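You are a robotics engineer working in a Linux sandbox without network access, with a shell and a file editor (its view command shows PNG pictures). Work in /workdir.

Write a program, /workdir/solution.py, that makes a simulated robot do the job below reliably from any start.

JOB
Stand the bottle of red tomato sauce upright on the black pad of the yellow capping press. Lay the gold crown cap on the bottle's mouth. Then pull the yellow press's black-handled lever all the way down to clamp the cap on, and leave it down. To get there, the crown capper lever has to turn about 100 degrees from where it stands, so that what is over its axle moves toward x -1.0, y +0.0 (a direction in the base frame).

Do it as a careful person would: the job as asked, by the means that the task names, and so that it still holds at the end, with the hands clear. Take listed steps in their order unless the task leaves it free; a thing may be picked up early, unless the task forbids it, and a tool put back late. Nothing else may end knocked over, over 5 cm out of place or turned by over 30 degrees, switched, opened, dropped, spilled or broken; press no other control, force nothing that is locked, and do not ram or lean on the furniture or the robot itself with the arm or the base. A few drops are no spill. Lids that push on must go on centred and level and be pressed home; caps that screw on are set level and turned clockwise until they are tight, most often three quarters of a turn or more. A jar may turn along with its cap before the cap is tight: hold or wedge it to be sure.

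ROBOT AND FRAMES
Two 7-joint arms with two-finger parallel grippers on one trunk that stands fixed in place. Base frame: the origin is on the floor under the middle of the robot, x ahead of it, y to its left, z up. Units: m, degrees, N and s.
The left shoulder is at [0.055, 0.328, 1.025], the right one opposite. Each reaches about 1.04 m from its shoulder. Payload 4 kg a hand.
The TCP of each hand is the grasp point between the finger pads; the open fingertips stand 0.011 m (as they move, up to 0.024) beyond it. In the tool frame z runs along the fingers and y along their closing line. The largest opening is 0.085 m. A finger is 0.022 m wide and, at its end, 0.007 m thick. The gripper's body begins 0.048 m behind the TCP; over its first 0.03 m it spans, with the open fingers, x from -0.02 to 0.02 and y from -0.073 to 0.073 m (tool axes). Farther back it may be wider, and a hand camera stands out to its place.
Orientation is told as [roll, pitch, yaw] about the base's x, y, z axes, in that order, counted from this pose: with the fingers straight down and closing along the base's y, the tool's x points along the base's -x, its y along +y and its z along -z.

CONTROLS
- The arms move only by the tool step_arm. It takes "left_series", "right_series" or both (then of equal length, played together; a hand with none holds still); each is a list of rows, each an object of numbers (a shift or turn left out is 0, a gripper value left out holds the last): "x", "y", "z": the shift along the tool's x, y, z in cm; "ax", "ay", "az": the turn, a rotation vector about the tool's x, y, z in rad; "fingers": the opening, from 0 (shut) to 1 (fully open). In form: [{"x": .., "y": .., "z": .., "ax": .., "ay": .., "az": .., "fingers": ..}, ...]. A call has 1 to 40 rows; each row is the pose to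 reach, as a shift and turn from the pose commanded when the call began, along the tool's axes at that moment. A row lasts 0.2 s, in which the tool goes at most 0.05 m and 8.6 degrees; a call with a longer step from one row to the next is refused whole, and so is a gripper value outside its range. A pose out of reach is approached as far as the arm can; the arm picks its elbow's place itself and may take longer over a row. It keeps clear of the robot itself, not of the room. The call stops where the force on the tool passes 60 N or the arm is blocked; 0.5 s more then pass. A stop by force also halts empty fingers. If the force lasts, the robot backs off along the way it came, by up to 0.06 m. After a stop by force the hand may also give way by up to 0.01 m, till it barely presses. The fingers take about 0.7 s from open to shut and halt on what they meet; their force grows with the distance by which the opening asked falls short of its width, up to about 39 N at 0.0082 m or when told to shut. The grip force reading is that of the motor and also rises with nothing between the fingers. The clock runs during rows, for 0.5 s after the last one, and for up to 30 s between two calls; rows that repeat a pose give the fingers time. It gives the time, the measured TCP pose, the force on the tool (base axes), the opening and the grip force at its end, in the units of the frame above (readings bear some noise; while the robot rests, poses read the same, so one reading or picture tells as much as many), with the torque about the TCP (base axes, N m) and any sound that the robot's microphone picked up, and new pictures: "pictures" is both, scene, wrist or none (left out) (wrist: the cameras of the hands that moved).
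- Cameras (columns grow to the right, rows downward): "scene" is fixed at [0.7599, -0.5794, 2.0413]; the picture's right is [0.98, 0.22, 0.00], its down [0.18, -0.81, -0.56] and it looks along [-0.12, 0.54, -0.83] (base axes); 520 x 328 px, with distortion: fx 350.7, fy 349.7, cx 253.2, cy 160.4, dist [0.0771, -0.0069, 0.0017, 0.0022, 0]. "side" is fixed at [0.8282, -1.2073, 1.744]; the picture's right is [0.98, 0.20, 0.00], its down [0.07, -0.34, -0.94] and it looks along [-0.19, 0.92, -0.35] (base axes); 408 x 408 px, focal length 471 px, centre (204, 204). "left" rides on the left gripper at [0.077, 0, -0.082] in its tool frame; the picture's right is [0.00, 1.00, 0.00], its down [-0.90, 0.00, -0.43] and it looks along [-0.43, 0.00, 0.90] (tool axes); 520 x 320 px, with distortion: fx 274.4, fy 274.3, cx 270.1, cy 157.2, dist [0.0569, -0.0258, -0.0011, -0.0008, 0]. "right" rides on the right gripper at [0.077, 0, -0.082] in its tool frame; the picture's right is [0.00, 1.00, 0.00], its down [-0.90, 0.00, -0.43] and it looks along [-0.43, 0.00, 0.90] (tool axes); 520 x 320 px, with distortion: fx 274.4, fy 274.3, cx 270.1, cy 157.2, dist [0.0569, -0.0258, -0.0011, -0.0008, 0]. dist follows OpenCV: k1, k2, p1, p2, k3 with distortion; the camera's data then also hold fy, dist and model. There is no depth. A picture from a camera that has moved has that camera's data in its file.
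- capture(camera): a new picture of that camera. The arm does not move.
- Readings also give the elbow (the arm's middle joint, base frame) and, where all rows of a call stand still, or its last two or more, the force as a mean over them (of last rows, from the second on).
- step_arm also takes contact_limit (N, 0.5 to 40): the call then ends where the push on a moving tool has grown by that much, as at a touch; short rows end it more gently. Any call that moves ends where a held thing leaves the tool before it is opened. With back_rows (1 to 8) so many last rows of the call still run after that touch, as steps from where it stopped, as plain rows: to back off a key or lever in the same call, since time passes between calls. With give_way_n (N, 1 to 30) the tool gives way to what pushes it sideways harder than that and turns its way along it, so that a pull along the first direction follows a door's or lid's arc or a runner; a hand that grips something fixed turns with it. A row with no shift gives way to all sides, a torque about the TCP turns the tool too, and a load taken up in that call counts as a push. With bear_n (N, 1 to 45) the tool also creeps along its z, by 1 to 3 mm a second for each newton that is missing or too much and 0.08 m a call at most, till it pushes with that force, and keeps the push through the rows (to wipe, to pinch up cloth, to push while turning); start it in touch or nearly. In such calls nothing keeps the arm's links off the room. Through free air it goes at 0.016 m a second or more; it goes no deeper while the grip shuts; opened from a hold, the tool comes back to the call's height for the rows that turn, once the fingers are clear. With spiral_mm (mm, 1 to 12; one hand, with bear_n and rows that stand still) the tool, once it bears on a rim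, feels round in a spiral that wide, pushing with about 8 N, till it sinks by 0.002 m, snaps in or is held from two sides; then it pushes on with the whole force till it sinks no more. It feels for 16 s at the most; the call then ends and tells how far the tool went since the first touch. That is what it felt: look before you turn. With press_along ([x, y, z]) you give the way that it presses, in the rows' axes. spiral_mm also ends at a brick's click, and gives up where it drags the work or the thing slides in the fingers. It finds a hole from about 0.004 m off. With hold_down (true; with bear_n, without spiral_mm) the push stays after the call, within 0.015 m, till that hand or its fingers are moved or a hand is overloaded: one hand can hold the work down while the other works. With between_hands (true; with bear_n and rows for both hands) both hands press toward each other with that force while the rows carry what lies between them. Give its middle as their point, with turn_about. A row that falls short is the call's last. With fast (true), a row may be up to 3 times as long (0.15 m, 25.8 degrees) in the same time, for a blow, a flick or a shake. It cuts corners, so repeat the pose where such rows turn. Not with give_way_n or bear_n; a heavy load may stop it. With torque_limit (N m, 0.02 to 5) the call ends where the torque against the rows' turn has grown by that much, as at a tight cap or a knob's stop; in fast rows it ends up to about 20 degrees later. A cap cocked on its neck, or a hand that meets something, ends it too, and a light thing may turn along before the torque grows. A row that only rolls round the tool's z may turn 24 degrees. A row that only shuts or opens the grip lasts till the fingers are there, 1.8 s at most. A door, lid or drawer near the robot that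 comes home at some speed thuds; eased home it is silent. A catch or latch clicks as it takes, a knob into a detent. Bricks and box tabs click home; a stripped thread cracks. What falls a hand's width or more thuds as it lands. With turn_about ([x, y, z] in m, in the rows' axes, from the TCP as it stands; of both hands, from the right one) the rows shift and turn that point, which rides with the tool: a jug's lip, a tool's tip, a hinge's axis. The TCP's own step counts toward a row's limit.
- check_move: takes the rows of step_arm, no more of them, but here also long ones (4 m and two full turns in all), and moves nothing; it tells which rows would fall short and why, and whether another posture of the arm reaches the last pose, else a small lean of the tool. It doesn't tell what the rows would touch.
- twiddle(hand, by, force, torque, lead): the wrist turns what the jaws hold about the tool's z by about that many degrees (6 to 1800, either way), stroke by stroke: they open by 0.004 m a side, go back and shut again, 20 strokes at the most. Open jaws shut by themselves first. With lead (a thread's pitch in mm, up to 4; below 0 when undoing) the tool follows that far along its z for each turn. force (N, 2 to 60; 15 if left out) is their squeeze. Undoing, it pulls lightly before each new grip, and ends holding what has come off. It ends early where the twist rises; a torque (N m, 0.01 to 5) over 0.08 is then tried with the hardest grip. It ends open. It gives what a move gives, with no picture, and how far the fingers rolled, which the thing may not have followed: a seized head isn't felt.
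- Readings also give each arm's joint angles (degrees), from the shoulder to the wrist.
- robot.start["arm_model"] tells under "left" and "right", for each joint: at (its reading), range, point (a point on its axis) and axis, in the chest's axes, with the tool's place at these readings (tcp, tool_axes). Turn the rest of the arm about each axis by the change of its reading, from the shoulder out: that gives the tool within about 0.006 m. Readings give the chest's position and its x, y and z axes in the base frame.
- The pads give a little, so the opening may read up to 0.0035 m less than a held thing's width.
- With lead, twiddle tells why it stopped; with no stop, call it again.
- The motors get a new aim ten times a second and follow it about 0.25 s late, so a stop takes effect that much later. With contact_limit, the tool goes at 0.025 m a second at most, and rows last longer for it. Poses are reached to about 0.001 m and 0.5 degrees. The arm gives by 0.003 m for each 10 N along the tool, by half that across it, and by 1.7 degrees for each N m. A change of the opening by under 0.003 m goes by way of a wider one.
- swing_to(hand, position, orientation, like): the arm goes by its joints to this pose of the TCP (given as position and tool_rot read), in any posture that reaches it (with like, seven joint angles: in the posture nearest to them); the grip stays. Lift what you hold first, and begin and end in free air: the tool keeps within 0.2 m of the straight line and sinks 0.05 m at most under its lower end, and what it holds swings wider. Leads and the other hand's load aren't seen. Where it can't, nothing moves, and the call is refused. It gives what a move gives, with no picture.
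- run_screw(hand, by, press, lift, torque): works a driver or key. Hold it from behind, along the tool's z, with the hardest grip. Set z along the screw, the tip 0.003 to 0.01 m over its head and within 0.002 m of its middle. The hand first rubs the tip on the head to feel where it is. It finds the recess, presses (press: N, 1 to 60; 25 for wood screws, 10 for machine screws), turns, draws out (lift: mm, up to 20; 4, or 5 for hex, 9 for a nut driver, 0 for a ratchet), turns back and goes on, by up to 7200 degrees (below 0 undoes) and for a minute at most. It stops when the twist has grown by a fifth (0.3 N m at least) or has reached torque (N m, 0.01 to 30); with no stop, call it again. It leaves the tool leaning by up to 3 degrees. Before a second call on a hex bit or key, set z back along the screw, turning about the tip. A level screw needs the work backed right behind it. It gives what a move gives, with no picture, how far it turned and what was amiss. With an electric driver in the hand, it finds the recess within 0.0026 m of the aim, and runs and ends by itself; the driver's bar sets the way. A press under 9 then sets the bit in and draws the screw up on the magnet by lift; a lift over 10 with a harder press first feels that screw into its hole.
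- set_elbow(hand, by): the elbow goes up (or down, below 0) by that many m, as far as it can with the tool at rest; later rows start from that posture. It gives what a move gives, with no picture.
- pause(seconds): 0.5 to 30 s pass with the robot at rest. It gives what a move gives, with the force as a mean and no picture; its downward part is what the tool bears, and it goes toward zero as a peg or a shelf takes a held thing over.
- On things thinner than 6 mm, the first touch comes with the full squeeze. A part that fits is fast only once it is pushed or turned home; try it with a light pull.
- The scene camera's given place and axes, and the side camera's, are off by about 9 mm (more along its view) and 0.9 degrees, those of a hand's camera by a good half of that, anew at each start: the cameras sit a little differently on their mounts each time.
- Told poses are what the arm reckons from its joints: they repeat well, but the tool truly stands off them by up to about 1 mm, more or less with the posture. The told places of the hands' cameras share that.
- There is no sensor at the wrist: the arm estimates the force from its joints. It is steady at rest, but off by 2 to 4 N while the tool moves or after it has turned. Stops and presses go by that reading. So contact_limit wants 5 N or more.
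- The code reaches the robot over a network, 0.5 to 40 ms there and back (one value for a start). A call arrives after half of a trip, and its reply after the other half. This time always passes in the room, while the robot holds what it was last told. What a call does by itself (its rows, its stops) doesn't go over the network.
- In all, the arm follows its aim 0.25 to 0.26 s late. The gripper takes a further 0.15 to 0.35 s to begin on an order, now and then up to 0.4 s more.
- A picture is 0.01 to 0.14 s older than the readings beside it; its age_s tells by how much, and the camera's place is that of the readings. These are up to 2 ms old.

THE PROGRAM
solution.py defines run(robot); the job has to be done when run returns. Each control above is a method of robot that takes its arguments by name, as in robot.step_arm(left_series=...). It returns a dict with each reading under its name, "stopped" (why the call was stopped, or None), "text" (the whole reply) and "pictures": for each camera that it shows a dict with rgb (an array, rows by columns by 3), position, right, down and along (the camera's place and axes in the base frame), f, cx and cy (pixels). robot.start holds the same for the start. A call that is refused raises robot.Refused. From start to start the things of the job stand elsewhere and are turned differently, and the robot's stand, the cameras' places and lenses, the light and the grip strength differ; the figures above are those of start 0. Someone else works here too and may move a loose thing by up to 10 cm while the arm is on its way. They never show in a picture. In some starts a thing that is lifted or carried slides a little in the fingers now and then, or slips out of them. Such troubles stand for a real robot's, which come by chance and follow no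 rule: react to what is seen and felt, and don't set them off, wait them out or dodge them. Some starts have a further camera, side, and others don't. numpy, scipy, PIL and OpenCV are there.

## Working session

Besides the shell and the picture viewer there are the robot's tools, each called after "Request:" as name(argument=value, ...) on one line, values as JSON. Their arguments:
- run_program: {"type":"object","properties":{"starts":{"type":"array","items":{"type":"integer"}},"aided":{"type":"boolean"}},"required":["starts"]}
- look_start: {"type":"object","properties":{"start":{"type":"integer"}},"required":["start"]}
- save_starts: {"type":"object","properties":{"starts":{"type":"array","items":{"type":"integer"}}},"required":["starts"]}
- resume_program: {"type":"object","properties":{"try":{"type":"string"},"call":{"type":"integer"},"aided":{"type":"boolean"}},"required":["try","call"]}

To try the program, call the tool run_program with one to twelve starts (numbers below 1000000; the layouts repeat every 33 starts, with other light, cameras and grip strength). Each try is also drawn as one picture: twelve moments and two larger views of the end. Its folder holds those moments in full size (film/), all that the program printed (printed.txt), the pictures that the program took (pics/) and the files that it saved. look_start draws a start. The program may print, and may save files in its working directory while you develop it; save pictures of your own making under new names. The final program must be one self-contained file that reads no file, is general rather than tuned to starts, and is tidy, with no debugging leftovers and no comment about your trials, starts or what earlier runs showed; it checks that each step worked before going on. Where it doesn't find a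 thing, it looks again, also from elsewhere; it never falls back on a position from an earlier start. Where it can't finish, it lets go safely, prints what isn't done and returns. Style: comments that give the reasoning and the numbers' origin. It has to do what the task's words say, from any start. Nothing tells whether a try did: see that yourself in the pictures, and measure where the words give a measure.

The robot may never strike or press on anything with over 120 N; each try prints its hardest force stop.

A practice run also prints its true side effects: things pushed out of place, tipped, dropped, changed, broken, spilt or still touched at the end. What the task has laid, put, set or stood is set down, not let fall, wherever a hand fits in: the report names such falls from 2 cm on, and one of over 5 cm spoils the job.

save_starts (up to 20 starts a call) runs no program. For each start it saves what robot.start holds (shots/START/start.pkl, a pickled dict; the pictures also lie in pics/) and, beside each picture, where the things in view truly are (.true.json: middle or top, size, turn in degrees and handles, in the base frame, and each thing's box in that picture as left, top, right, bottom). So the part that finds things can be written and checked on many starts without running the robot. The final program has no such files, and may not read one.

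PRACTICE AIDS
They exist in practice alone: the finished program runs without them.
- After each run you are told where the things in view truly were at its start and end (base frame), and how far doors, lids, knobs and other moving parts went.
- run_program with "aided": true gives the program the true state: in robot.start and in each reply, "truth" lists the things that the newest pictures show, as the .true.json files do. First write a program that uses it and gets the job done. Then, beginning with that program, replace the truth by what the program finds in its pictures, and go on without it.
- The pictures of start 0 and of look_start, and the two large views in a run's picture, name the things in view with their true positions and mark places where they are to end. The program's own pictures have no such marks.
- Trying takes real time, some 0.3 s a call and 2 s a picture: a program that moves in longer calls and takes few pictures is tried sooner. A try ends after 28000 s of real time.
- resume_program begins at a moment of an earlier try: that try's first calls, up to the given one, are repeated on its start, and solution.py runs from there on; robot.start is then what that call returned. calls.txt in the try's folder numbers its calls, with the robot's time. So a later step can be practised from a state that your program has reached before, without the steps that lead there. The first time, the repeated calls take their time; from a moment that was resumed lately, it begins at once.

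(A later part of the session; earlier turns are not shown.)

```bash
cd /workdir/dev; cat p4b_things.py p2_arm.py
```

```text
# ------------------------------------------------------------------ the bottle and the cap
def standing(places):
    """Places (bench frame) at the height of what lies under them: bench or base plate."""
    places = np.array(places, float) * (1, 1, 0)
    places[..., 2] = np.where(block_distance(places, BASE_PLATES) <= 0, PAD_TOP, 0.0)
    return places


def bench_grid(step):
    xs, ys = np.arange(-0.19, 0.37, step), np.arange(-0.88, 0.57, step)
    return standing(lattice(xs, ys, 0.0)).reshape(len(xs), len(ys), 3)


def in_sight(eye, points, blocks):
    """Whether no block lies between the eye and each point (bench frame)."""
    share = np.linspace(0.0, 1.0, 40)[:, None, None] ** 1.5
    return block_distance(points + share * (eye - points), blocks).min(0) > 0.002


def around(place, reach, step):
    offsets = np.arange(-reach, reach + step / 2, step)
    return place + lattice(offsets, offsets, 0.0)


def facing(view, places):
    """For each place (base frame), rows of axes: toward the camera, across, up."""
    toward = unit((view.position - places) * (1, 1, 0))
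    return np.stack([toward, np.cross(UP, toward), np.broadcast_to(UP, toward.shape)], -2)


def bottle_match(view, feet):
    """How well the colours fit the bottle at these feet (base frame); 1 at best."""
    def share(layer, points, unseen):
        return view.share(layer, feet[:, None] + points @ axes, unseen)

    axes = facing(view, feet)
    body = np.vstack([lattice(0.0, (-0.018, 0.0, 0.018), (0.025, 0.06, 0.1, 0.13)),
                      lattice(0.02, (-0.01, 0.01), 0.016), lattice(0.0, (-0.01, 0.01), 0.15)])
    beside = np.vstack([lattice(0.0, (-0.038, 0.038), (0.02, 0.07, 0.13)),
                        lattice(0.04, (-0.012, 0.012), 0.0), lattice(0.0, (-0.012, 0.012), 0.2)])
    neck = lattice(0.0, 0.0, (0.19, 0.2, 0.21))
    return ((share(view.sauce, body, 0.3) - share(view.sauce, beside, 0.0))
            * (0.8 + 0.2 * share(ramp(view.tint, 0.02, 0.08), neck, 0.5)))


def spot_bottle(view, bench):
    """(match, foot in the bench frame) of the best place on the whole bench."""
    feet = bench_grid(0.005).reshape(-1, 3)
    match = bottle_match(view, bench.to_base(feet))
    best = np.flatnonzero(match > match.max() - 0.04)
    best = best[np.linalg.norm(feet[best] - feet[np.argmax(match)], axis=1) < 0.06]
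    return match.max(), standing(feet[best].mean(0))


def fit_bottle(view, bench, near):
    """(share of the sauce's outline that fits, foot in the bench frame) for the best place
    about there.  For low views only: seen from above, the glass mirrors too much."""
    sauce = np.vstack([ring(r, z) for r, z in SAUCE_PROFILE])
    foot = bench.to_base(near)
    shifts = lattice(np.arange(-0.04, 0.041, 0.004), np.arange(-0.016, 0.017, 0.001), 0.0) @ facing(view, foot)
    points, normals = outline(view, foot + sauce, 4.0)
    pixels = view.project(points + shifts[:, None])
    step = view.read(view.tint, pixels + 2.5 * normals) - view.read(view.tint, pixels - 2.5 * normals)
    foot = foot + shifts[np.argmax((np.clip(step, 0, 0.1) * view.shows(pixels)).mean(1))]
    inside, outside = ramp(view.tint, -0.02, -0.07), ramp(view.tint, -0.07, -0.02)
    for reach in (3, 2, 1.5):
        foot[2] = BENCH_Z + standing(bench.to_bench(foot))[2]
        points, normals = outline(view, foot + sauce, 2.0)
        shift, fitting = pull_to_edges(view, points, normals, inside, outside, reach, (0.01, 0.01, 0.0003))
        foot = foot + shift
    return fitting, standing(bench.to_bench(foot))


def pull_to_edges(view, points, normals, inside, outside, reach, spread):
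    """The shift that lays points (base frame) on the picture's edges, held back by how far
    it is expected to go along each axis; and the share of the points that then fit."""
    pixels = view.project(points)
    distance, clear = edges_near(view, pixels, normals, inside, outside, reach)
    if clear.sum() < 10:
        return np.zeros(3), 0.0

    def errors(shift):
        return (((view.project(points + shift) - pixels) * normals).sum(1) - distance)[clear]

    shift = least_squares(lambda s: np.r_[errors(s), s / spread], np.zeros(3), loss="cauchy",
                          f_scale=0.7, x_scale=0.001).x
    return shift, (np.abs(errors(shift)) < 1.0).sum() / max(view.shows(pixels, 6).sum(), 0.5 * len(points))


def cap_edges(view, places, flipped):
    """The cap's visible edges at these places (base frame), with their normals in the picture:
    the upper rim, the near half of the lower one and the two sloping sides."""
    lower, upper = (CAP_TOP_R, CAP_R) if flipped else (CAP_R, CAP_TOP_R)
    sides = [np.linspace((0, side * lower, 0), (0, side * upper, CAP_H), 6) for side in (-1, 1)]
    curves = [ring(upper, CAP_H, 32), np.roll(ring(lower, 0.0, 40), 9, 0)[:19]] + sides
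    points = [places[:, None] + curve @ facing(view, places) for curve in curves]
    tangents = np.concatenate([unit(np.gradient(view.project(p), axis=1) + 1e-9) for p in points], 1)
    return np.concatenate(points, 1), tangents[..., ::-1] * (1, -1)


def cap_gold(view, places):
    """Share of gold on the cap's near side; its top mirrors whatever is behind."""
    band = np.roll(ring(0.0143, CAP_H / 2, 24), 4, 0)[:9]
    return view.share(view.yellow, places[:, None] + band @ facing(view, places))


def cap_match(view, places, flipped, blur):
    """How well the picture's edges fit the cap at these places; 1 at best."""
    def contrast(offset):
        a, b = view.read(colour, pixels + offset), view.read(colour, pixels - offset)
        return np.linalg.norm(a - b, axis=-1)

    colour = cv2.GaussianBlur(np.log(view.rgb + 15), (0, 0), blur)
    points, normals = cap_edges(view, places, flipped)
    pixels = view.project(points)
    edge = contrast(1.3 * blur * normals) - contrast(1.3 * blur * normals[..., ::-1] * (1, -1))
    return (np.tanh(edge / 0.12) * view.shows(pixels)).mean(1) * (0.5 + 0.5 * cap_gold(view, places))


def fit_cap(view, bench, near, flipped=False, reach=0.014):
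    """(match, middle of the cap's underside in the bench frame) for the best fit about there."""
    place = bench.to_base(near)
    pixel = np.linalg.norm(place - view.position) / view.focal[0]       # metres
    for reach, step, rises in ((reach, 0.002, (0.0,)), (0.004, 0.001, (-0.002, -0.001, 0.0, 0.001, 0.002))):
        places = np.vstack([around(place + rise * UP, reach, step) for rise in rises])
        match = cap_match(view, places, flipped, max(0.6 * step / pixel, 0.8))
        place = places[np.argmax(match - 10 * np.abs(places[:, 2] - place[2]))]
    rough, anywhere = place, np.ones_like(view.tint)
    for reach in (2, 1):
        points, normals = cap_edges(view, place[None], flipped)
        place = place + pull_to_edges(view, points[0], normals[0], anywhere, anywhere, reach, (0.005, 0.005, 0.001))[0]
    match = cap_match(view, place[None], flipped, 1.0)[0]
    return (match if np.linalg.norm(place - rough) < 0.006 else 0.0), bench.to_bench(place)


def cap_spots(view, bench, blocks):
    """(match, place in the bench frame) for the likeliest places on the whole bench.  Gold in
    line with a block is brass or paint, and the yellow plate's bolts look like small caps."""
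    grid = bench_grid(0.004)
    places = grid.reshape(-1, 3)
    tried = np.flatnonzero(cap_gold(view, bench.to_base(places)) > 0.4)
    tried = tried[block_distance(places[tried] + 0.002 * UP, BOLTS + blocks) > CAP_R - 0.005]
    tried = tried[in_sight(bench.to_bench(view.position), places[tried] + CAP_H * UP, blocks)]
    if not len(tried):
        return []
    spots = bench.to_base(places[tried])
    blur = 0.002 * view.focal[0] / np.median(np.linalg.norm(spots - view.position, axis=1))
    match = np.zeros(len(places))
    match[tried] = cap_match(view, spots, False, max(blur, 0.8)) - 0.2 * on_yellow(view, spots)
    match = match.reshape(grid.shape[:2])
    return [(match[i, j], grid[i, j]) for i, j in peaks(match, 7, 3) if match[i, j] > 0.2]


def on_yellow(view, places):
    return view.share(view.yellow, places[:, None] + ring(0.026, 0.0, 12))
# ------------------------------------------------------------------ one arm
class Arm:
    """Plans and makes one arm's moves.  The robot keeps clear of itself only, so
    every move is first checked here against the room."""

    def __init__(self, robot, name, room):
        start = robot.start
        self.robot, self.name, self.room = robot, name, room
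        self.chain = Chain(start["arm_model"][name], start["chest position"], start["chest axes"])
        self.shoulder = self.chain.points[1]
        self.other = None
        self.mount = None                  # correction of the camera's told place
        self.bench = None                  # the bench as this arm's camera and joints find it
        self.random = np.random.default_rng(0)
        self.note(start)
        self.aim = self.pose
        self.home = self.q
        self.resting = self.body()
        self.opening = self.width

    def note(self, reply):
        def reading(key):
            return np.array(reply[f"{self.name}_{key}"], float)
        R = Rotation.from_euler("xyz", reading("tool_rot"), degrees=True).as_matrix() @ TOOL_DOWN
        self.pose = (reading("position"), R)
        self.q = np.radians(reading("joint angles"))
        self.width = float(reading("grip_width"))
        self.force = reading("contact_force")
        self.stopped = reply.get("stopped")

    # ---- clearances
    def hand_clearance(self, p, R, blocks, opening):
        balls = np.vstack([hand_balls(opening), pad_balls(opening)])
        centres = p[..., None, :] + balls[:, :3] @ R.swapaxes(-1, -2)
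        return (block_distance(self.room.bench.to_bench(centres), blocks) - balls[:, 3]).min(-1)

    def hand_gap(self, stations, blocks, opening):
        """The hand's least clearance on the straight moves between these stations."""
        poses = list(stations[:1]) + through(stations, 0.02, 8.0)
        p, R = (np.array([pose[j] for pose in poses]) for j in (0, 1))
        return self.hand_clearance(p, R, blocks, opening).min()

    def body(self):
        """This arm where it rests while the other one works, as blocks in the base frame."""
        p, R, points, _ = self.chain.forward(self.home[None])
        centres, radii = arm_balls(points)
        balls = list(zip(centres[0], radii))
        balls += [(p[0] + R[0] @ (0.015, 0, z), 0.08) for z in (-0.03, -0.12)]
        return [block(x, y, (z - 0.85 * r, z + 0.85 * r), r) for (x, y, z), r in balls] + self.foot()

    def foot(self):
        x, y, _ = self.chain.points[0]
        return [block(x, y, (0.7, self.shoulder[2] + 0.05), 0.055)]

    def clearances(self, q, groups, hand=True):
        """A row for each posture: how far the arm stays from each group of blocks and,
        last, from the robot itself."""
        p, R, points, _ = self.chain.forward(q)
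        centres, radii = arm_balls(points)
        columns = [(block_distance(self.room.bench.to_bench(centres), blocks) - radii).min(1)
                   for blocks in groups]
        if hand:
            columns = [np.minimum(column, self.hand_clearance(p, R, blocks, self.opening))
                       for column, blocks in zip(columns, groups)]
        ends = p[:, None] + np.array([(0, 0, -0.03), (0.02, 0, -0.12)]) @ R.swapaxes(1, 2)
        centres, radii = np.concatenate([centres, ends], 1), np.r_[radii, 0.07, 0.08]
        robot = (block_distance(centres, TRUNK + self.other.resting) - radii).min(1)
        own = (block_distance(centres[:, 7:], self.foot()) - radii[7:]).min(1)
        gaps = np.linalg.norm(centres[:, 11:, None] - centres[:, None, :4], axis=-1)
        folded = (gaps - radii[11:, None] - radii[:4]).min((1, 2))
        return np.stack(columns + [np.minimum.reduce([robot - 0.01, own, folded])], 1)

    # ---- planning
    def follow(self, q, ways, blocks):
        """Predict how the arm follows each way (equally many poses) from its posture q.
        Gives the last postures and a merit: 0 is barely possible, 1 is comfortable."""
        merit = np.ones(len(q))
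        for k in range(len(ways[0])):
            live = np.flatnonzero(merit > 0)
            if not len(live):
                break
            p, R = (np.array([ways[i][k][j] for i in live]) for j in (0, 1))
            moved, miss = self.chain.solve(q[live], p, R, 4, damping=0.003)
            jump = np.degrees(np.abs(moved - q[live]).max(1))
            bend = np.degrees(moved[:, 3])
            terms = [(self.chain.slack(moved) - 4) / 14,
                     (self.clearances(moved, [blocks], hand=False).min(1) - 0.012) / 0.04,
                     (bend - 14) / 20,                      # a stretched arm is soft and jerky
                     (32 - jump) / 16, np.where(miss < 0.001, 1.0, -1.0)]
            merit[live] = np.minimum(merit[live], np.minimum.reduce(terms))
            q = q.copy()
            q[live] = moved
        return q, merit

    def postures(self, poses, tries):
        """Several postures for each pose: (index of the pose, posture)."""
        index = np.repeat(np.arange(len(poses)), tries)
        p, R = (np.array([pose[j] for pose in poses])[index] for j in (0, 1))
        seeds = np.where(self.random.random((len(index), 1)) < 0.5, self.q, self.home)
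        seeds = seeds + self.random.normal(size=seeds.shape) * (1.1, 0.5, 1.1, 0.3, 1.1, 0.6, 1.1)
        seeds[::tries] = self.q
        seeds = np.clip(seeds, self.chain.low + 0.2, self.chain.high - 0.2)
        q, _ = self.chain.solve(seeds, p, R, 22, damping=0.04, centring=0.25)
        q, miss = self.chain.solve(q, p, R, 3, damping=0.003)
        return index[miss < 0.0005], q[miss < 0.0005]

    def reaches(self, poses):
        """A quick first test, by the wrist's distance from the shoulder (the two long
        links measure 0.421 and 0.314; the wrist lies 0.3095 behind the TCP)."""
        span = np.linalg.norm([p - 0.3095 * R[:, 2] - self.shoulder for p, R in poses], axis=1)
        return span.max() < 0.73 and span.min() > 0.25

    def choose(self, ways, blocks, bonus, tries):
        """(score, way's index, first posture) for the ways that this arm can follow."""
        index, q = self.postures([way[0] for way in ways], tries)
        if not len(index):
            return []
        _, merit = self.follow(q, [ways[i] for i in index], blocks)
        elbow = self.chain.forward(q)[2][:, 3, 2] - self.shoulder[2]
        travel = np.linalg.norm(q - self.q, axis=1)
        score = merit - 0.1 * travel + 0.5 * np.minimum(elbow - 0.15, 0) + np.asarray(bonus)[index]
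        return [(score[i], index[i], q[i]) for i in np.flatnonzero(merit > 0)]

    def route(self, goal, blocks, zone, margin=0.02):
        """Postures to pass on a clear way from the present one to `goal`, or None.  `zone`
        is where something only may be: the way can begin or end in it, but leaves it soon.
        Two random trees grow toward each other; then corners are cut."""
        ends = np.array([self.q, goal])
        groups = [blocks, zone]
        end_clearance = self.clearances(ends, groups)
        gain = np.array([0.04, 0.12, 0.04])        # m of clearance for each radian of the way

        def clear_share(a, b):
            count = int(np.abs(b - a).max() / 0.035) + 2
            share = np.linspace(0, 1, count)
            q = a + share[:, None] * (b - a)
            # Near either end the way may be as tight as that end is itself.
            away = np.linalg.norm(q[:, None] - ends, axis=2, keepdims=True)
            need = np.minimum(margin, (end_clearance - 0.002 + gain * away).min(1))
            bad = np.flatnonzero((self.clearances(q, groups) < need).any(1))
            return 1.0 if not len(bad) else share[max(bad[0] - 2, 0)]

        if clear_share(*ends) == 1.0:
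            return [goal]
        trees = [[(ends[0], None)], [(ends[1], None)]]

        def grow(tree, target):
            i = int(np.argmin([np.linalg.norm(q - target) for q, _ in tree]))
            share = clear_share(tree[i][0], target)
            if share > 0:
                tree.append((tree[i][0] + share * (target - tree[i][0]), i))
            return share

        def trace(tree):
            chain, i = [], len(tree) - 1
            while i is not None:
                chain.append(tree[i][0])
                i = tree[i][1]
            return chain

        for k in range(500):
            sample = ends[0] + self.random.random() * (ends[1] - ends[0])
            sample = sample + self.random.normal(size=7) * (0.35 + k / 400)
            sample = np.clip(sample, self.chain.low + 0.1, self.chain.high - 0.1)
            a, b = trees[k % 2], trees[1 - k % 2]
            if grow(a, sample) > 0 and grow(b, a[-1][0]) == 1.0:
                chain = trace(trees[0])[::-1] + trace(trees[1])[1:]
                short, i = [], 0
                while i < len(chain) - 1:
                    i = next((j for j in range(len(chain) - 1, i + 1, -1)
                              if clear_share(chain[i], chain[j]) == 1.0), i + 1)
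                    short.append(chain[i])
                return short
        return None

    # ---- moving
    def swing(self, goal, blocks, zone):
        """Go to a posture through open air.  Each swing_to is kept short, so that it
        stays on the checked way and in the posture meant."""
        stations = self.route(goal, blocks, zone)
        if stations is None:
            return False
        for station in stations:
            start = self.q
            for count in range(int(np.abs(station - start).max() / 1.2) + 1, 30):
                q = start + np.linspace(0, 1, 2 * count + 1)[:, None] * (station - start)
                p = self.chain.forward(q)[0]
                if np.linalg.norm(p[1::2] - (p[:-1:2] + p[2::2]) / 2, axis=1).max() < 0.035:
                    break
            for posture in q[2::2]:
                p, R, _, _ = self.chain.forward(posture[None])
                with warnings.catch_warnings():
                    warnings.simplefilter("ignore")     # level fingers: roll and yaw merge
                    angles = Rotation.from_matrix(R[0] @ TOOL_DOWN).as_euler("xyz", degrees=True)
                try:
                    self.note(self.robot.swing_to(
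                        hand=self.name, position=p[0].tolist(), orientation=angles.tolist(),
                        like=np.degrees(posture).tolist()))
                except self.robot.Refused:
                    return False
                self.aim = (p[0], R[0])
                if self.stopped or np.abs(self.q - posture).max() > 0.3:
                    self.aim = self.pose
                    return False
        return True

    def play(self, poses, opening=None, **options):
        """Move the tool through poses, one a row.  False if the robot stopped early."""
        if opening is not None:
            self.opening = opening
        for first in range(0, len(poses), 40):
            (p0, R0), rows = self.aim, []
            for p, R in poses[first:first + 40]:
                values = np.r_[100 * R0.T @ (p - p0), Rotation.from_matrix(R0.T @ R).as_rotvec()]
                rows.append(dict(zip(("x", "y", "z", "ax", "ay", "az"), values.tolist())))
                if opening is not None:
                    rows[-1]["fingers"] = float(np.clip(opening / MAX_OPENING, 0, 1))
            self.note(self.robot.step_arm(**{f"{self.name}_series": rows}, **options))
            self.aim = (p, R)
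            if self.stopped or np.linalg.norm(self.pose[0] - p) > 0.02:
                self.aim = self.pose
                return False
        return True

    def go(self, *stations, step=0.03, degrees=6.0, **options):
        return self.play(through([self.aim, *stations], step, degrees), **options)

    def shift(self, offset, step=0.03, **options):
        return self.go((self.aim[0] + offset, self.aim[1]), step=step, **options)

    def grip(self, opening):
        self.play([self.aim] * 2, opening=opening)

    def rest_force(self):
        """The force on the tool as a mean at rest, which is steadier than one reading."""
        self.note(self.robot.pause(seconds=0.5))
        return self.force

    def look(self):
        return View(self.robot.capture(camera=self.name)["pictures"][self.name], self.mount)
```

```bash
cd /workdir/dev; cat p5_ways.py
```

```text
# ------------------------------------------------------------------ ways of the hand
# Each function lists the ways in which a step could be done, as (preference, stations):
# poses of the TCP that are joined by straight moves.  Places are in the bench frame.
ON_PAD = np.array([0.0, 0.0, PAD_TOP])
BOTTLE_GRIP = np.array([0.0, 0.0, 0.005])    # tool frame: where the bottle's axis crosses the pads
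BOTTLE_HOLD = 0.100       # height of that grip, just over the bottle's centre of mass
BOTTLE_CARRY = 0.025      # its foot over the bench, so that a slip is a short one
BOTTLE_STEP = 0.020       # more, to cross the base plate, whose bolts stand 0.016 high
CAP_GRIP = np.array([0.011, 0.0, fingertip(2 * CAP_R)])      # the pads' lowest corner
CAP_OPENING = 0.044
CAP_CARRY = 0.026
HANDLE_GRIP = np.array([0.0, 0.0, 0.006])
HANDLE_OPENING = 0.07
LEVER_PULLED = 85.0       # so far the lever runs free; the bell meets the cap some 12 degrees later


def view_ways(bench, target, azimuths, slants, distances, rolls=(0,)):
    return [(0.0, [bench.pose(*viewing(target, azimuth, slant, distance, roll))])
            for azimuth in azimuths for slant in slants for distance in distances for roll in rolls]


def shows_cap(eye, cap):
    """Whether a camera there sees a cap whole, from the foot of its near side up."""
    foot = cap + CAP_R * unit((eye - cap) * (1, 1, 0)) + 0.003 * UP
    return in_sight(eye, foot[None], BASE_PLATES + BOLTS + FURNITURE)[0]


def shut_corner(roll):
    """The lowest corner of the shut fingertips, with the camera underneath (0) or on top."""
    return np.array([0.011 if roll == 0 else -0.011, 0.0, fingertip(0.0)])


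def gate_for(foot):
    """The spot beside the base plate from which the bottle is brought onto the pad: on
    the shortest way that passes the column and all else."""
    def off_plate(points):
        return block_distance(points * (1, 1, 0), BASE_PLATES[:1]) - BOTTLE_R

    if off_plate(foot[None])[0] < 0.016:
        return foot * (1, 1, 0)
    gates = lattice(np.arange(-0.14, 0.17, 0.005), np.arange(-0.13, 0.13, 0.005), 0.0)
    gates = gates[np.abs(off_plate(gates) - 0.016) < 0.003]
    share = np.linspace(0.1, 1, 12)[:, None, None]
    before = block_distance(foot + share * (gates - foot) + 0.005 * UP, FURNITURE + BASE_PLATES)
    after = block_distance(share * gates + 0.05 * UP, FURNITURE)
    clearance = np.minimum(before, after).min(0) - BOTTLE_R
    length = np.linalg.norm(gates - foot, axis=1) + np.linalg.norm(gates, axis=1)
    return gates[np.argmax(20 * np.minimum(clearance, 0.013) - length)]


def bottle_ways(bench, foot):
    """Stations: far look, near look, grip, lifted, at the gate, raised there, over the
    pad, set down, away.  The fingers are nearly level and hold the body."""
    gate, hold = gate_for(foot), BOTTLE_HOLD * UP
    low = hold + BOTTLE_CARRY * UP
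    high = low + (BOTTLE_STEP if foot[2] == 0 else 0.0) * UP
    ways = []
    for tilt in (62, 70, 77):       # steeper meets the palm; flatter, the camera meets the plate
        for take in range(-105, 106, 15):
            for put in range(-45, 61, 15):
                if abs(take - put) > (75 if foot[2] == 0 else 0):
                    continue
                R, S = leaning(take, tilt), leaning(put, tilt)
                share = np.linalg.norm(gate) / (np.linalg.norm(gate) + np.linalg.norm(gate - foot) + 1e-9)
                M = leaning(put + share * (take - put), tilt)
                for back, rise in ((0.16, 0.03), (0.12, 0.07)):
                    stations = [(foot + hold - back * level(take) + rise * UP, R),
                                (foot + hold - 0.08 * level(take) + 0.015 * UP, R),
                                (foot + hold, R), (foot * (1, 1, 0) + low, R), (gate + low, M),
                                (gate + high, M), (high, S), (ON_PAD + hold, S),
                                (ON_PAD + hold - 0.12 * level(put) + 0.02 * UP, S)]
                    liking = -0.002 * (abs(take - put) + abs(put)) - 0.01 * abs(tilt - 70) - 5 * rise
                    ways.append((liking, [bench.pose(p, T, BOTTLE_GRIP) for p, T in stations]))
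    return ways


def cap_taking(cap, take):
    """(preference, stations: far look, near look, grip, lifted) for the pads' lowest corner.
    Only at 45 degrees or flatter does the hand fit under the bell, and only so steep does
    its camera stay off the bench."""
    R = leaning(take, 45)
    points = [cap + 0.10 * UP - 0.04 * level(take), cap + 0.035 * UP, cap + 0.0003 * UP,
              np.r_[cap[:2], max(CAP_CARRY, cap[2] + 0.012)]]
    hidden = sum(not shows_cap(p + R @ (CAMERA_AT - CAP_GRIP), cap) for p in points[:2])
    return -0.4 * hidden, [(p, R) for p in points]


def cap_ways(bench, cap, mouth):
    """Stations: those of taking it, by way of, beside the bottle, risen, over the mouth.
    The cap travels low, so that a slip is a short one, and rises last."""
    ways = []
    for take in range(-100, 121, 10):
        seeing, taking = cap_taking(cap, take)
        lifted, R = taking[-1]
        for put in range(-45, 61, 15):
            if abs(take - put) > 90:
                continue
            S = leaning(put, 45)
            beside = np.r_[mouth[:2], lifted[2]] - 0.11 * level(put)
            vias = [((lifted + beside) / 2, leaning((take + put) / 2, 45))]
            vias += [(lifted - back * level(take), R) for back in (0.1, 0.22)]
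            for k, via in enumerate(vias):
                stations = taking + [via, (beside, S), (np.r_[beside[:2], mouth[2] + 0.012], S),
                                     (mouth + 0.008 * UP, S)]
                if via[0][0] > -0.17:       # not out over the bench's edge
                    liking = seeing - 0.002 * (abs(take - put) + abs(put)) - 0.1 * k
                    ways.append((liking, [bench.pose(p, T, CAP_GRIP) for p, T in stations]))
    return ways


def cap_turning_ways(bench, cap):
    """Stations: those of taking it, risen, at the bench's front, rolled by halves, lowered,
    away.  Taken at 45 degrees and let go at 78 with the hand rolled over, a cap has turned
    by 123 degrees and tips the rest of the way.  So flat a hand needs the bench's edge."""
    ways = []
    for take in range(-100, 121, 20):
        seeing, taking = cap_taking(cap, take)
        risen = np.r_[cap[:2], 0.06]
        for y in (-0.3, -0.2, CORKER_Y / 2, 0.38):
            spot = np.array([-0.125, y, 0.06])
            for put in (-25, 0, 25):
                S, flat = leaning(put, 45), leaning(put, 78) @ turn_z(180)
                for side in (-1, 1):
                    stations = taking + [(risen, taking[-1][1]), (spot, S), (spot, S @ turn_z(90 * side)),
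                                         (spot, S @ turn_z(180)), (spot * (1, 1, 0.4), flat), (spot, flat)]
                    liking = seeing - 0.002 * abs(take - put) - np.linalg.norm(spot - risen)
                    ways.append((liking, [bench.pose(p, T, CAP_GRIP) for p, T in stations]))
    return ways


def cap_sliding_ways(bench, cap, blocks):
    """Stations: look, fingertips on the cap, at the stroke's end, away.  A short stroke
    with the shut fingers brings a cap out of a corner and toward the bench's front."""
    front = np.array([-0.12, CORKER_Y / 2, 0.0])
    share = np.linspace(0, 1, 8)[:, None]
    strokes = []
    for direction in range(0, 360, 20):
        for length in (0.04, 0.07):
            end = cap + length * level(direction)
            room = block_distance(cap + share * (end - cap) + 0.003 * UP, blocks) - CAP_R
            if room.min() > min(room[0], 0.004) - 0.001 and end[0] > -0.15:
                strokes.append((1.5 * min(room[-1], 0.04) - np.linalg.norm(end - front), end))
    ways = []
    for gain, end in sorted(strokes, key=lambda stroke: -stroke[0])[:6]:
        lead = 0.003 * unit(end - cap)       # the fingertips creep ahead on the cap
        top = (CAP_H + 0.002) * UP
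        for azimuth in range(-90, 91, 10):
            for tilt, roll in ((45, 0), (30, 0), (45, 180), (58, 180)):
                R = leaning(azimuth, tilt) @ turn_z(roll)
                points = [cap + 0.06 * UP - 0.03 * level(azimuth), cap - lead + top,
                          end + top, end + 0.06 * UP]
                ways.append((10 * gain, [bench.pose(p, R, shut_corner(roll)) for p in points]))
    return ways


class Pull:
    """A way to hold the lever's handle through its swing.  The fingers point toward
    `azimuth`, their tilt goes from the first of `tilts` to the second, and they close
    square to the handle, which turns between the pads as it comes down."""

    def __init__(self, bench, azimuth, tilts, side):
        self.bench, self.azimuth, self.tilts, self.side = bench, azimuth, tilts, side

    def pose(self, angle, back=0.0):
        along = lever_direction(angle)
        fingers = leaning(self.azimuth, np.interp(angle, (0, LEVER_PULLED), self.tilts))[:, 2]
        closing = unit(np.cross(along, fingers)) if self.azimuth else np.array([0.0, 1.0, 0.0])
        closing = self.side * closing
        R = np.array([np.cross(closing, fingers), closing, fingers]).T
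        return self.bench.pose(LEVER_PIVOT + HANDLE_AT * along - back * fingers, R, HANDLE_GRIP)

    def stations(self, start):
        arc = [self.pose(angle) for angle in np.linspace(start, LEVER_PULLED, 8)]
        return [self.pose(start, 0.08)] + arc + [self.pose(LEVER_PULLED, 0.08)]


class Push:
    """A way to press the handle down from above with the shut fingertips.  Clamping takes
    about 24 N there, which is more than a grip holds for sure by friction."""

    def __init__(self, bench, azimuth, tilt, roll):
        self.bench, self.corner = bench, shut_corner(roll)
        self.R = leaning(azimuth, tilt) @ turn_z(roll)

    def pose(self, angle):
        top = LEVER_PIVOT + HANDLE_AT * lever_direction(angle) + HANDLE_R * lever_direction(angle - 90)
        return self.bench.pose(top, self.R, self.corner)

    def stations(self, start):
        return [self.pose(angle) for angle in np.linspace(start - 14, LEVER_DOWN + 8, 7)]

    def angle(self, pose):
        """The lever's angle when the fingertips, at this pose of the hand, lie on the handle."""
        x, _, z = self.bench.to_bench(pose[0] + pose[1] @ self.corner) - LEVER_PIVOT
        return LEVER_LEAN + np.degrees(np.arctan2(-x, z) + np.arcsin(HANDLE_R / np.hypot(x, z)))
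```

```bash
cd /workdir/dev; sed -n 1,300p p6_job.py
```

```text
# ------------------------------------------------------------------ the job
class Job:
    def __init__(self, robot):
        self.robot = robot
        self.arms = [Arm(robot, name, self) for name in ("left", "right")]
        self.arms[0].other, self.arms[1].other = self.arms[::-1]
        self.working = None       # the one arm that is away from its resting posture
        self.bench = None
        self.doubt = 0.05         # how far off the bench may be: so much by a fixed camera
        self.apparent = {}        # the bench as each fixed camera sees it
        self.press_views = []     # pictures of the bench from the hands' calibration
        self.bottle = None        # middle of its foot in the bench frame, while that is known
        self.cap = None           # the same for the cap
        self.flipped = False      # whether the cap lies upside down
        self.lost_at = None       # where the thing that is missing was last
        self.lever = 0.0          # degrees pulled
        self.done = 0             # how many of the three steps
        self.random = np.random.default_rng(0)

    # ---- getting an arm to the work
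    def room(self, bottle=True, lever=True):
        blocks = grown(BASE_PLATES + BOLTS + FURNITURE + lever * lever_blocks(self.lever), self.doubt)
        if bottle:
            blocks += ANY_BOTTLE if self.bottle is None else bottle_blocks(self.bottle)
        return blocks

    def rank(self, ways, blocks, opening, arms, gap):
        """(score, arm, way's index, first posture), best first, for the ways on which
        the hand stays `gap` clear of the blocks and which an arm can follow."""
        ranking, gaps = [], {}
        for arm in arms:
            bonus = {}
            for i, (liking, stations) in enumerate(ways):
                if arm.reaches(stations):
                    if i not in gaps:
                        gaps[i] = arm.hand_gap(stations, blocks, opening)
                    if gaps[i] > gap:
                        bonus[i] = liking + 50 * min(gaps[i] - gap - 0.012, 0)
            order = sorted(bonus, key=bonus.get, reverse=True)
            found = []
            for first in range(0, len(order), 60):
                batch = order[first:first + 60]
                legs = [list(zip(ways[i][1], ways[i][1][1:])) for i in batch]
                counts = np.max([[steps_between(a, b, 0.06, 12.0) for a, b in leg] for leg in legs], 0)
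                tracks = [ways[i][1][:1] + [pose for (a, b), count in zip(leg, counts)
                                            for pose in between(a, b, count)]
                          for i, leg in zip(batch, legs)]
                chosen = arm.choose(tracks, BENCH_TOP + blocks, [bonus[i] for i in batch], 14)
                found += [(score + 0.4 * (arm is self.working), arm, batch[k], q) for score, k, q in chosen]
                if len(found) >= 40:
                    break
            ranking += found
        return sorted(ranking, key=lambda entry: -entry[0])

    def swing(self, arm, posture):
        """Through open air, if possible wide of the bottle, which may have been moved."""
        if self.working not in (None, arm) and not self.park():
            return False
        self.working = arm
        if self.bottle is None:
            self.rise(arm)
            return arm.swing(posture, BENCH_TOP + self.room(bottle=False), ANY_BOTTLE)
        return any(arm.swing(posture, BENCH_TOP + self.room(), bottle_blocks(self.bottle, spare))
                   for spare in ((0.0,) if self.done else (0.1, 0.0)))

    def rise(self, arm):
        """With the bottle out of sight, a low hand first goes back the way it points, and up."""
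        p, R = arm.aim
        if arm.hand_clearance(p, R, ANY_BOTTLE, arm.opening) > 0:
            return
        blocks = self.room(bottle=False)
        for back in (0.1, 0.03, 0.2):
            behind = p - back * level(heading(R[:, 2]))
            stations = [arm.aim, (behind, R), (np.r_[behind[:2], BENCH_Z + 0.34], R)]
            if (arm.hand_gap(stations, blocks, arm.opening) > 0
                    and arm.follow(arm.q[None], [through(stations, 0.05, 10)], blocks)[1][0] > 0):
                arm.go(*stations[1:])
                return

    def park(self):
        if self.working and self.swing(self.working, self.working.home):
            self.working = None
        return self.working is None

    def begin(self, ways, blocks, opening, arms, gap):
        """Bring an arm to the first station of the best way: (arm, way's index), or None."""
        ranking = self.rank(ways, blocks, opening, arms, gap)
        for _, arm, index, posture in ranking[:1] + ranking[1::max(1, len(ranking) // 6)]:
            if self.swing(arm, posture) and arm.go(ways[index][1][0], opening=opening):
                return arm, index
        return None

    def begin_work(self, ways_for, blocks, opening, gap):
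        """As begin, with the arm's camera calibrated first.  `ways_for` lists the ways on a
        given bench.  Gives (arm, way's index, its stations), or None."""
        ranking = self.rank(ways_for(self.bench), blocks, opening, self.arms, gap)
        for arm in dict.fromkeys(entry[1] for entry in ranking):
            if arm.mount is not None or self.calibrate(arm):
                self.bench = arm.bench
                ways = ways_for(self.bench)
                begun = self.begin(ways, blocks, opening, [arm], gap)
                if begun:
                    return arm, begun[1], ways[begun[1]][1]
        return None

    # ---- the press
    def find_press(self):
        """A fixed camera tells roughly where the press is; a hand's camera then measures it."""
        match, pose = 0.0, None
        for name, view in self.first_views():
            seen = spot_press(view)
            if seen[0] > PRESS_SURE and name in ("scene", "side"):
                self.apparent[name] = Bench(*seen[1])
            if seen[0] > match:
                match, pose = seen
            if match > PRESS_SURE and name == "side":
                break
        if match < PRESS_SURE:
            raise GiveUp("the yellow press is not to be seen")
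        self.bench = Bench(*pose)
        arms = sorted(self.arms, key=lambda arm: np.linalg.norm(arm.shoulder - self.bench.origin))
        if not any(self.calibrate(arm) for arm in arms):
            raise GiveUp("no hand gets a good look at the press")

    def first_views(self):
        pictures = self.robot.start["pictures"]
        for name in ("scene", "side"):
            if name in pictures:
                yield name, View(pictures[name])

    def calibrate(self, arm):
        """Look at the press in four well different orientations of the hand, which gives
        both the bench and the way that this hand's camera sits on its mount."""
        target = np.array([0.0, 0.08, 0.03])       # between the pads of press and corker
        used, sightings = [], []
        for _ in range(7):
            if self.press_views:
                ways = view_ways(self.bench, target, range(-60, 61, 20), (32, 45, 58), (0.44, 0.52),
                                 (0, 90, 180, 270))
            else:
                ways = view_ways(self.bench, target, range(-45, 61, 15), (38, 48), (0.56, 0.62))
            ways = [(min([angle_between(stations[0][1], R) for R in used] + [80]) / 50
                     - np.linalg.norm(stations[0][0] - self.bench.origin), stations)
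                    for _, stations in ways]
            if not self.begin(ways, self.room(), MAX_OPENING, [arm], 0.03):
                continue
            used.append(arm.pose[1])
            view = arm.look()
            match, pose = polish_press(view, self.bench.pose_xy)
            if match < 0.7 and not self.press_views:
                match, pose = spot_press(view)
            edges = press_edges(view, Bench(*pose)) if match > PRESS_SURE else None
            if edges is not None:
                sightings.append((view, edges))
                self.press_views.append(view)
                bench, mount = fit_press(sightings, Bench(*pose))
                if self.doubt or len(sightings) == 4:
                    self.bench, self.doubt = bench, 0.012 if len(self.press_views) < 2 else 0.0
                if len(sightings) == 4:
                    break
        if len(sightings) >= 2:
            arm.bench, arm.mount = fit_press(sightings, self.bench)
            self.bench = arm.bench
        return arm.mount is not None

    # ---- finding the loose things
    def search(self, name, spots, see, height, distance):
        """Look from near at one likely place after the other: where the thing was last, where
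        the pictures at hand seem to show it, then all along the bench; then all once more, from
        other sides.  `spots` lists (match, place) in a picture, `see` says if a look found it."""
        for _ in range(2):
            views = [(View(self.robot.capture(camera=camera)["pictures"][camera]), bench)
                     for camera, bench in self.apparent.items()]
            if self.lost_at is None:
                views += [(view, self.bench) for view in self.press_views[:4]]
            leads = [lead for view, bench in views for lead in spots(view, bench) if lead[0] > 0.3]
            votes = [sum(match ** 2 for match, other in leads if np.linalg.norm(other - place) < 0.02)
                     for _, place in leads]
            targets = [] if self.lost_at is None else [self.lost_at]
            targets += [leads[i][1] for i in np.argsort(votes)[::-1][:10]]
            targets += list(lattice((-0.08, 0.18), (0.13, -0.17, 0.4, -0.45), 0.0)) + [np.array([-0.1, -0.7, 0.0])]
            looked = []
            for target in targets:
                if all(np.linalg.norm(target - old) > 0.05 for old in looked):
                    looked.append(target)
                    view = self.look_at(target + height * UP, distance)
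                    if view and see(view, target):
                        self.lost_at = None
                        return
            self.park()
        raise GiveUp(f"the {name} is not to be found on the bench")

    def look_at(self, target, distance):
        """A hand's picture of that place with nothing in between, from a side drawn by lot."""
        blocks = BASE_PLATES + FURNITURE + ([] if self.bottle is None else bottle_blocks(self.bottle - 0.004 * UP))
        sights = [(azimuth, slant, far, roll) for azimuth in range(-90, 91, 15) for slant in (25, 40, 55, 70)
                  for far in (distance, 1.25 * distance) for roll in (0, 180)
                  if in_sight(target - far * leaning(azimuth, slant)[:, 2], target[None], blocks)[0]]
        likings = [0.5 * self.random.random() - abs(slant - 45) / 60 - 2 * far - roll / 900
                   for _, slant, far, roll in sights]
        begun = self.begin_work(lambda bench: [(liking, [bench.pose(*viewing(target, *sight))])
                                               for liking, sight in zip(likings, sights)],
                                self.room(), MAX_OPENING, 0.02)
        return begun and begun[0].look()

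    def search_bottle(self):
        def see(view, _):
            match, foot = spot_bottle(view, self.bench)
            self.bottle = foot if match > BOTTLE_SURE else None
            return self.bottle is not None

        self.search("bottle", lambda view, bench: [spot_bottle(view, bench)], see, 0.08, 0.45)

    def measure_bottle(self, view, near):
        """Find the bottle in a low view: about there, or wherever it has been moved."""
        fitting, foot = fit_bottle(view, self.bench, near)
        if fitting < BOTTLE_FITS:
            match, foot = spot_bottle(view, self.bench)
            if match > BOTTLE_SURE:
                fitting, foot = fit_bottle(view, self.bench, foot)
        self.bottle, self.lost_at = (foot, None) if fitting >= BOTTLE_FITS else (None, near)
        return self.bottle

    def cap_spots(self, view, bench):
        return cap_spots(view, bench, FURNITURE + bottle_blocks(self.bottle))

    def search_cap(self):
        self.search("cap", self.cap_spots, lambda view, near: self.measure_cap(view, near) is not None,
                    CAP_H, 0.24)

    def measure_cap(self, view, near):
        """Find the cap in a view from near: about there, or wherever else it lies."""
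        def best_of(places):
            fits = [(*fit_cap(view, self.bench, place, flipped), flipped)
                    for place in places for flipped in (False, True)]
            eye = self.bench.to_bench(view.position)
            fits = [fit for fit in fits if np.linalg.norm(fit[1] - eye) < 0.36
                    and block_distance(fit[1][None], BOLTS)[0] > 0.005]
            return max(fits, key=lambda fit: fit[0], default=(0.0, None, False))

        match, place, flipped = best_of([near])
        if match < CAP_SURE:
            match, place, flipped = best_of([place for _, place in self.cap_spots(view, self.bench)])
        if match < CAP_SURE:
            self.cap, self.lost_at = None, near
        else:
            # What the cap lies on gives its height better than the picture does.
            self.cap = standing(place) if place[2] < 0.1 else np.r_[place[:2], self.mouth()[2]]
            self.flipped, self.lost_at = flipped, None
        return self.cap

    def approach(self, arm, stations, place, measure, blocks):
        """Close in on a thing from the first station to the last, and measure it anew at each
        before that, for it may be moved meanwhile.  Gives how far it is from `place` (base
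        axes); or None, after backing out, if the way doesn't suit where it is now."""
        shift = np.zeros(3)
        for k in range(len(stations) - 1):
            seen = measure(arm.look(), place + shift @ self.bench.R)
            if seen is not None and np.linalg.norm(seen - place) < 0.012:
                new = self.bench.R @ (seen - place)
                ahead = [(p + new, R) for p, R in stations[k + 1:]]
                if arm.hand_gap(ahead, blocks, arm.opening) > 0 and arm.go(ahead[0], step=0.012):
                    shift = new
                    continue
            arm.go(*[(p + shift, R) for p, R in stations[k::-1]])
            return None
        return shift

    # ---- step 1: the bottle
    def stand_bottle(self):
        """Till the bottle is seen on the pad's middle.  The press clamps one that is up to
        0.005 m off, so later tries settle for less than the first."""
        measured = False
        for attempt in range(8):
            if self.bottle is None:
                self.search_bottle()
            elif measured and np.linalg.norm(self.bottle - ON_PAD) < 0.0022 + 0.0003 * attempt:
                return
            place, blocks = self.bottle, self.room(bottle=False)
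            begun = self.begin_work(lambda bench: bottle_ways(bench, place), blocks, MAX_OPENING, 0.004)
            if not begun:
                raise GiveUp("no arm finds a clear way to the bottle")
            arm, _, stations = begun
            shift = self.approach(arm, stations[:3], place, self.measure_bottle, blocks)
            if shift is not None:
                self.carry_bottle(arm, stations, shift)
            measured = True
        raise GiveUp("the bottle won't stand on the middle of the pad")

    def carry_bottle(self, arm, stations, shift):
        """Grip the bottle, bring it over the pad and set it down; or set it down on the way
        if it can't be kept in the hand.  Then step back and measure where it stands."""
        lifted, gate, raised, over, down, _ = stations[3:]
        unloaded = arm.rest_force()[2]
        arm.grip(0.0)
        slid = 0.0
        arrived = self.holds_bottle(arm)
        # The way is made in short legs.  The full bottle weighs about 7 N; if the hand doesn't
```

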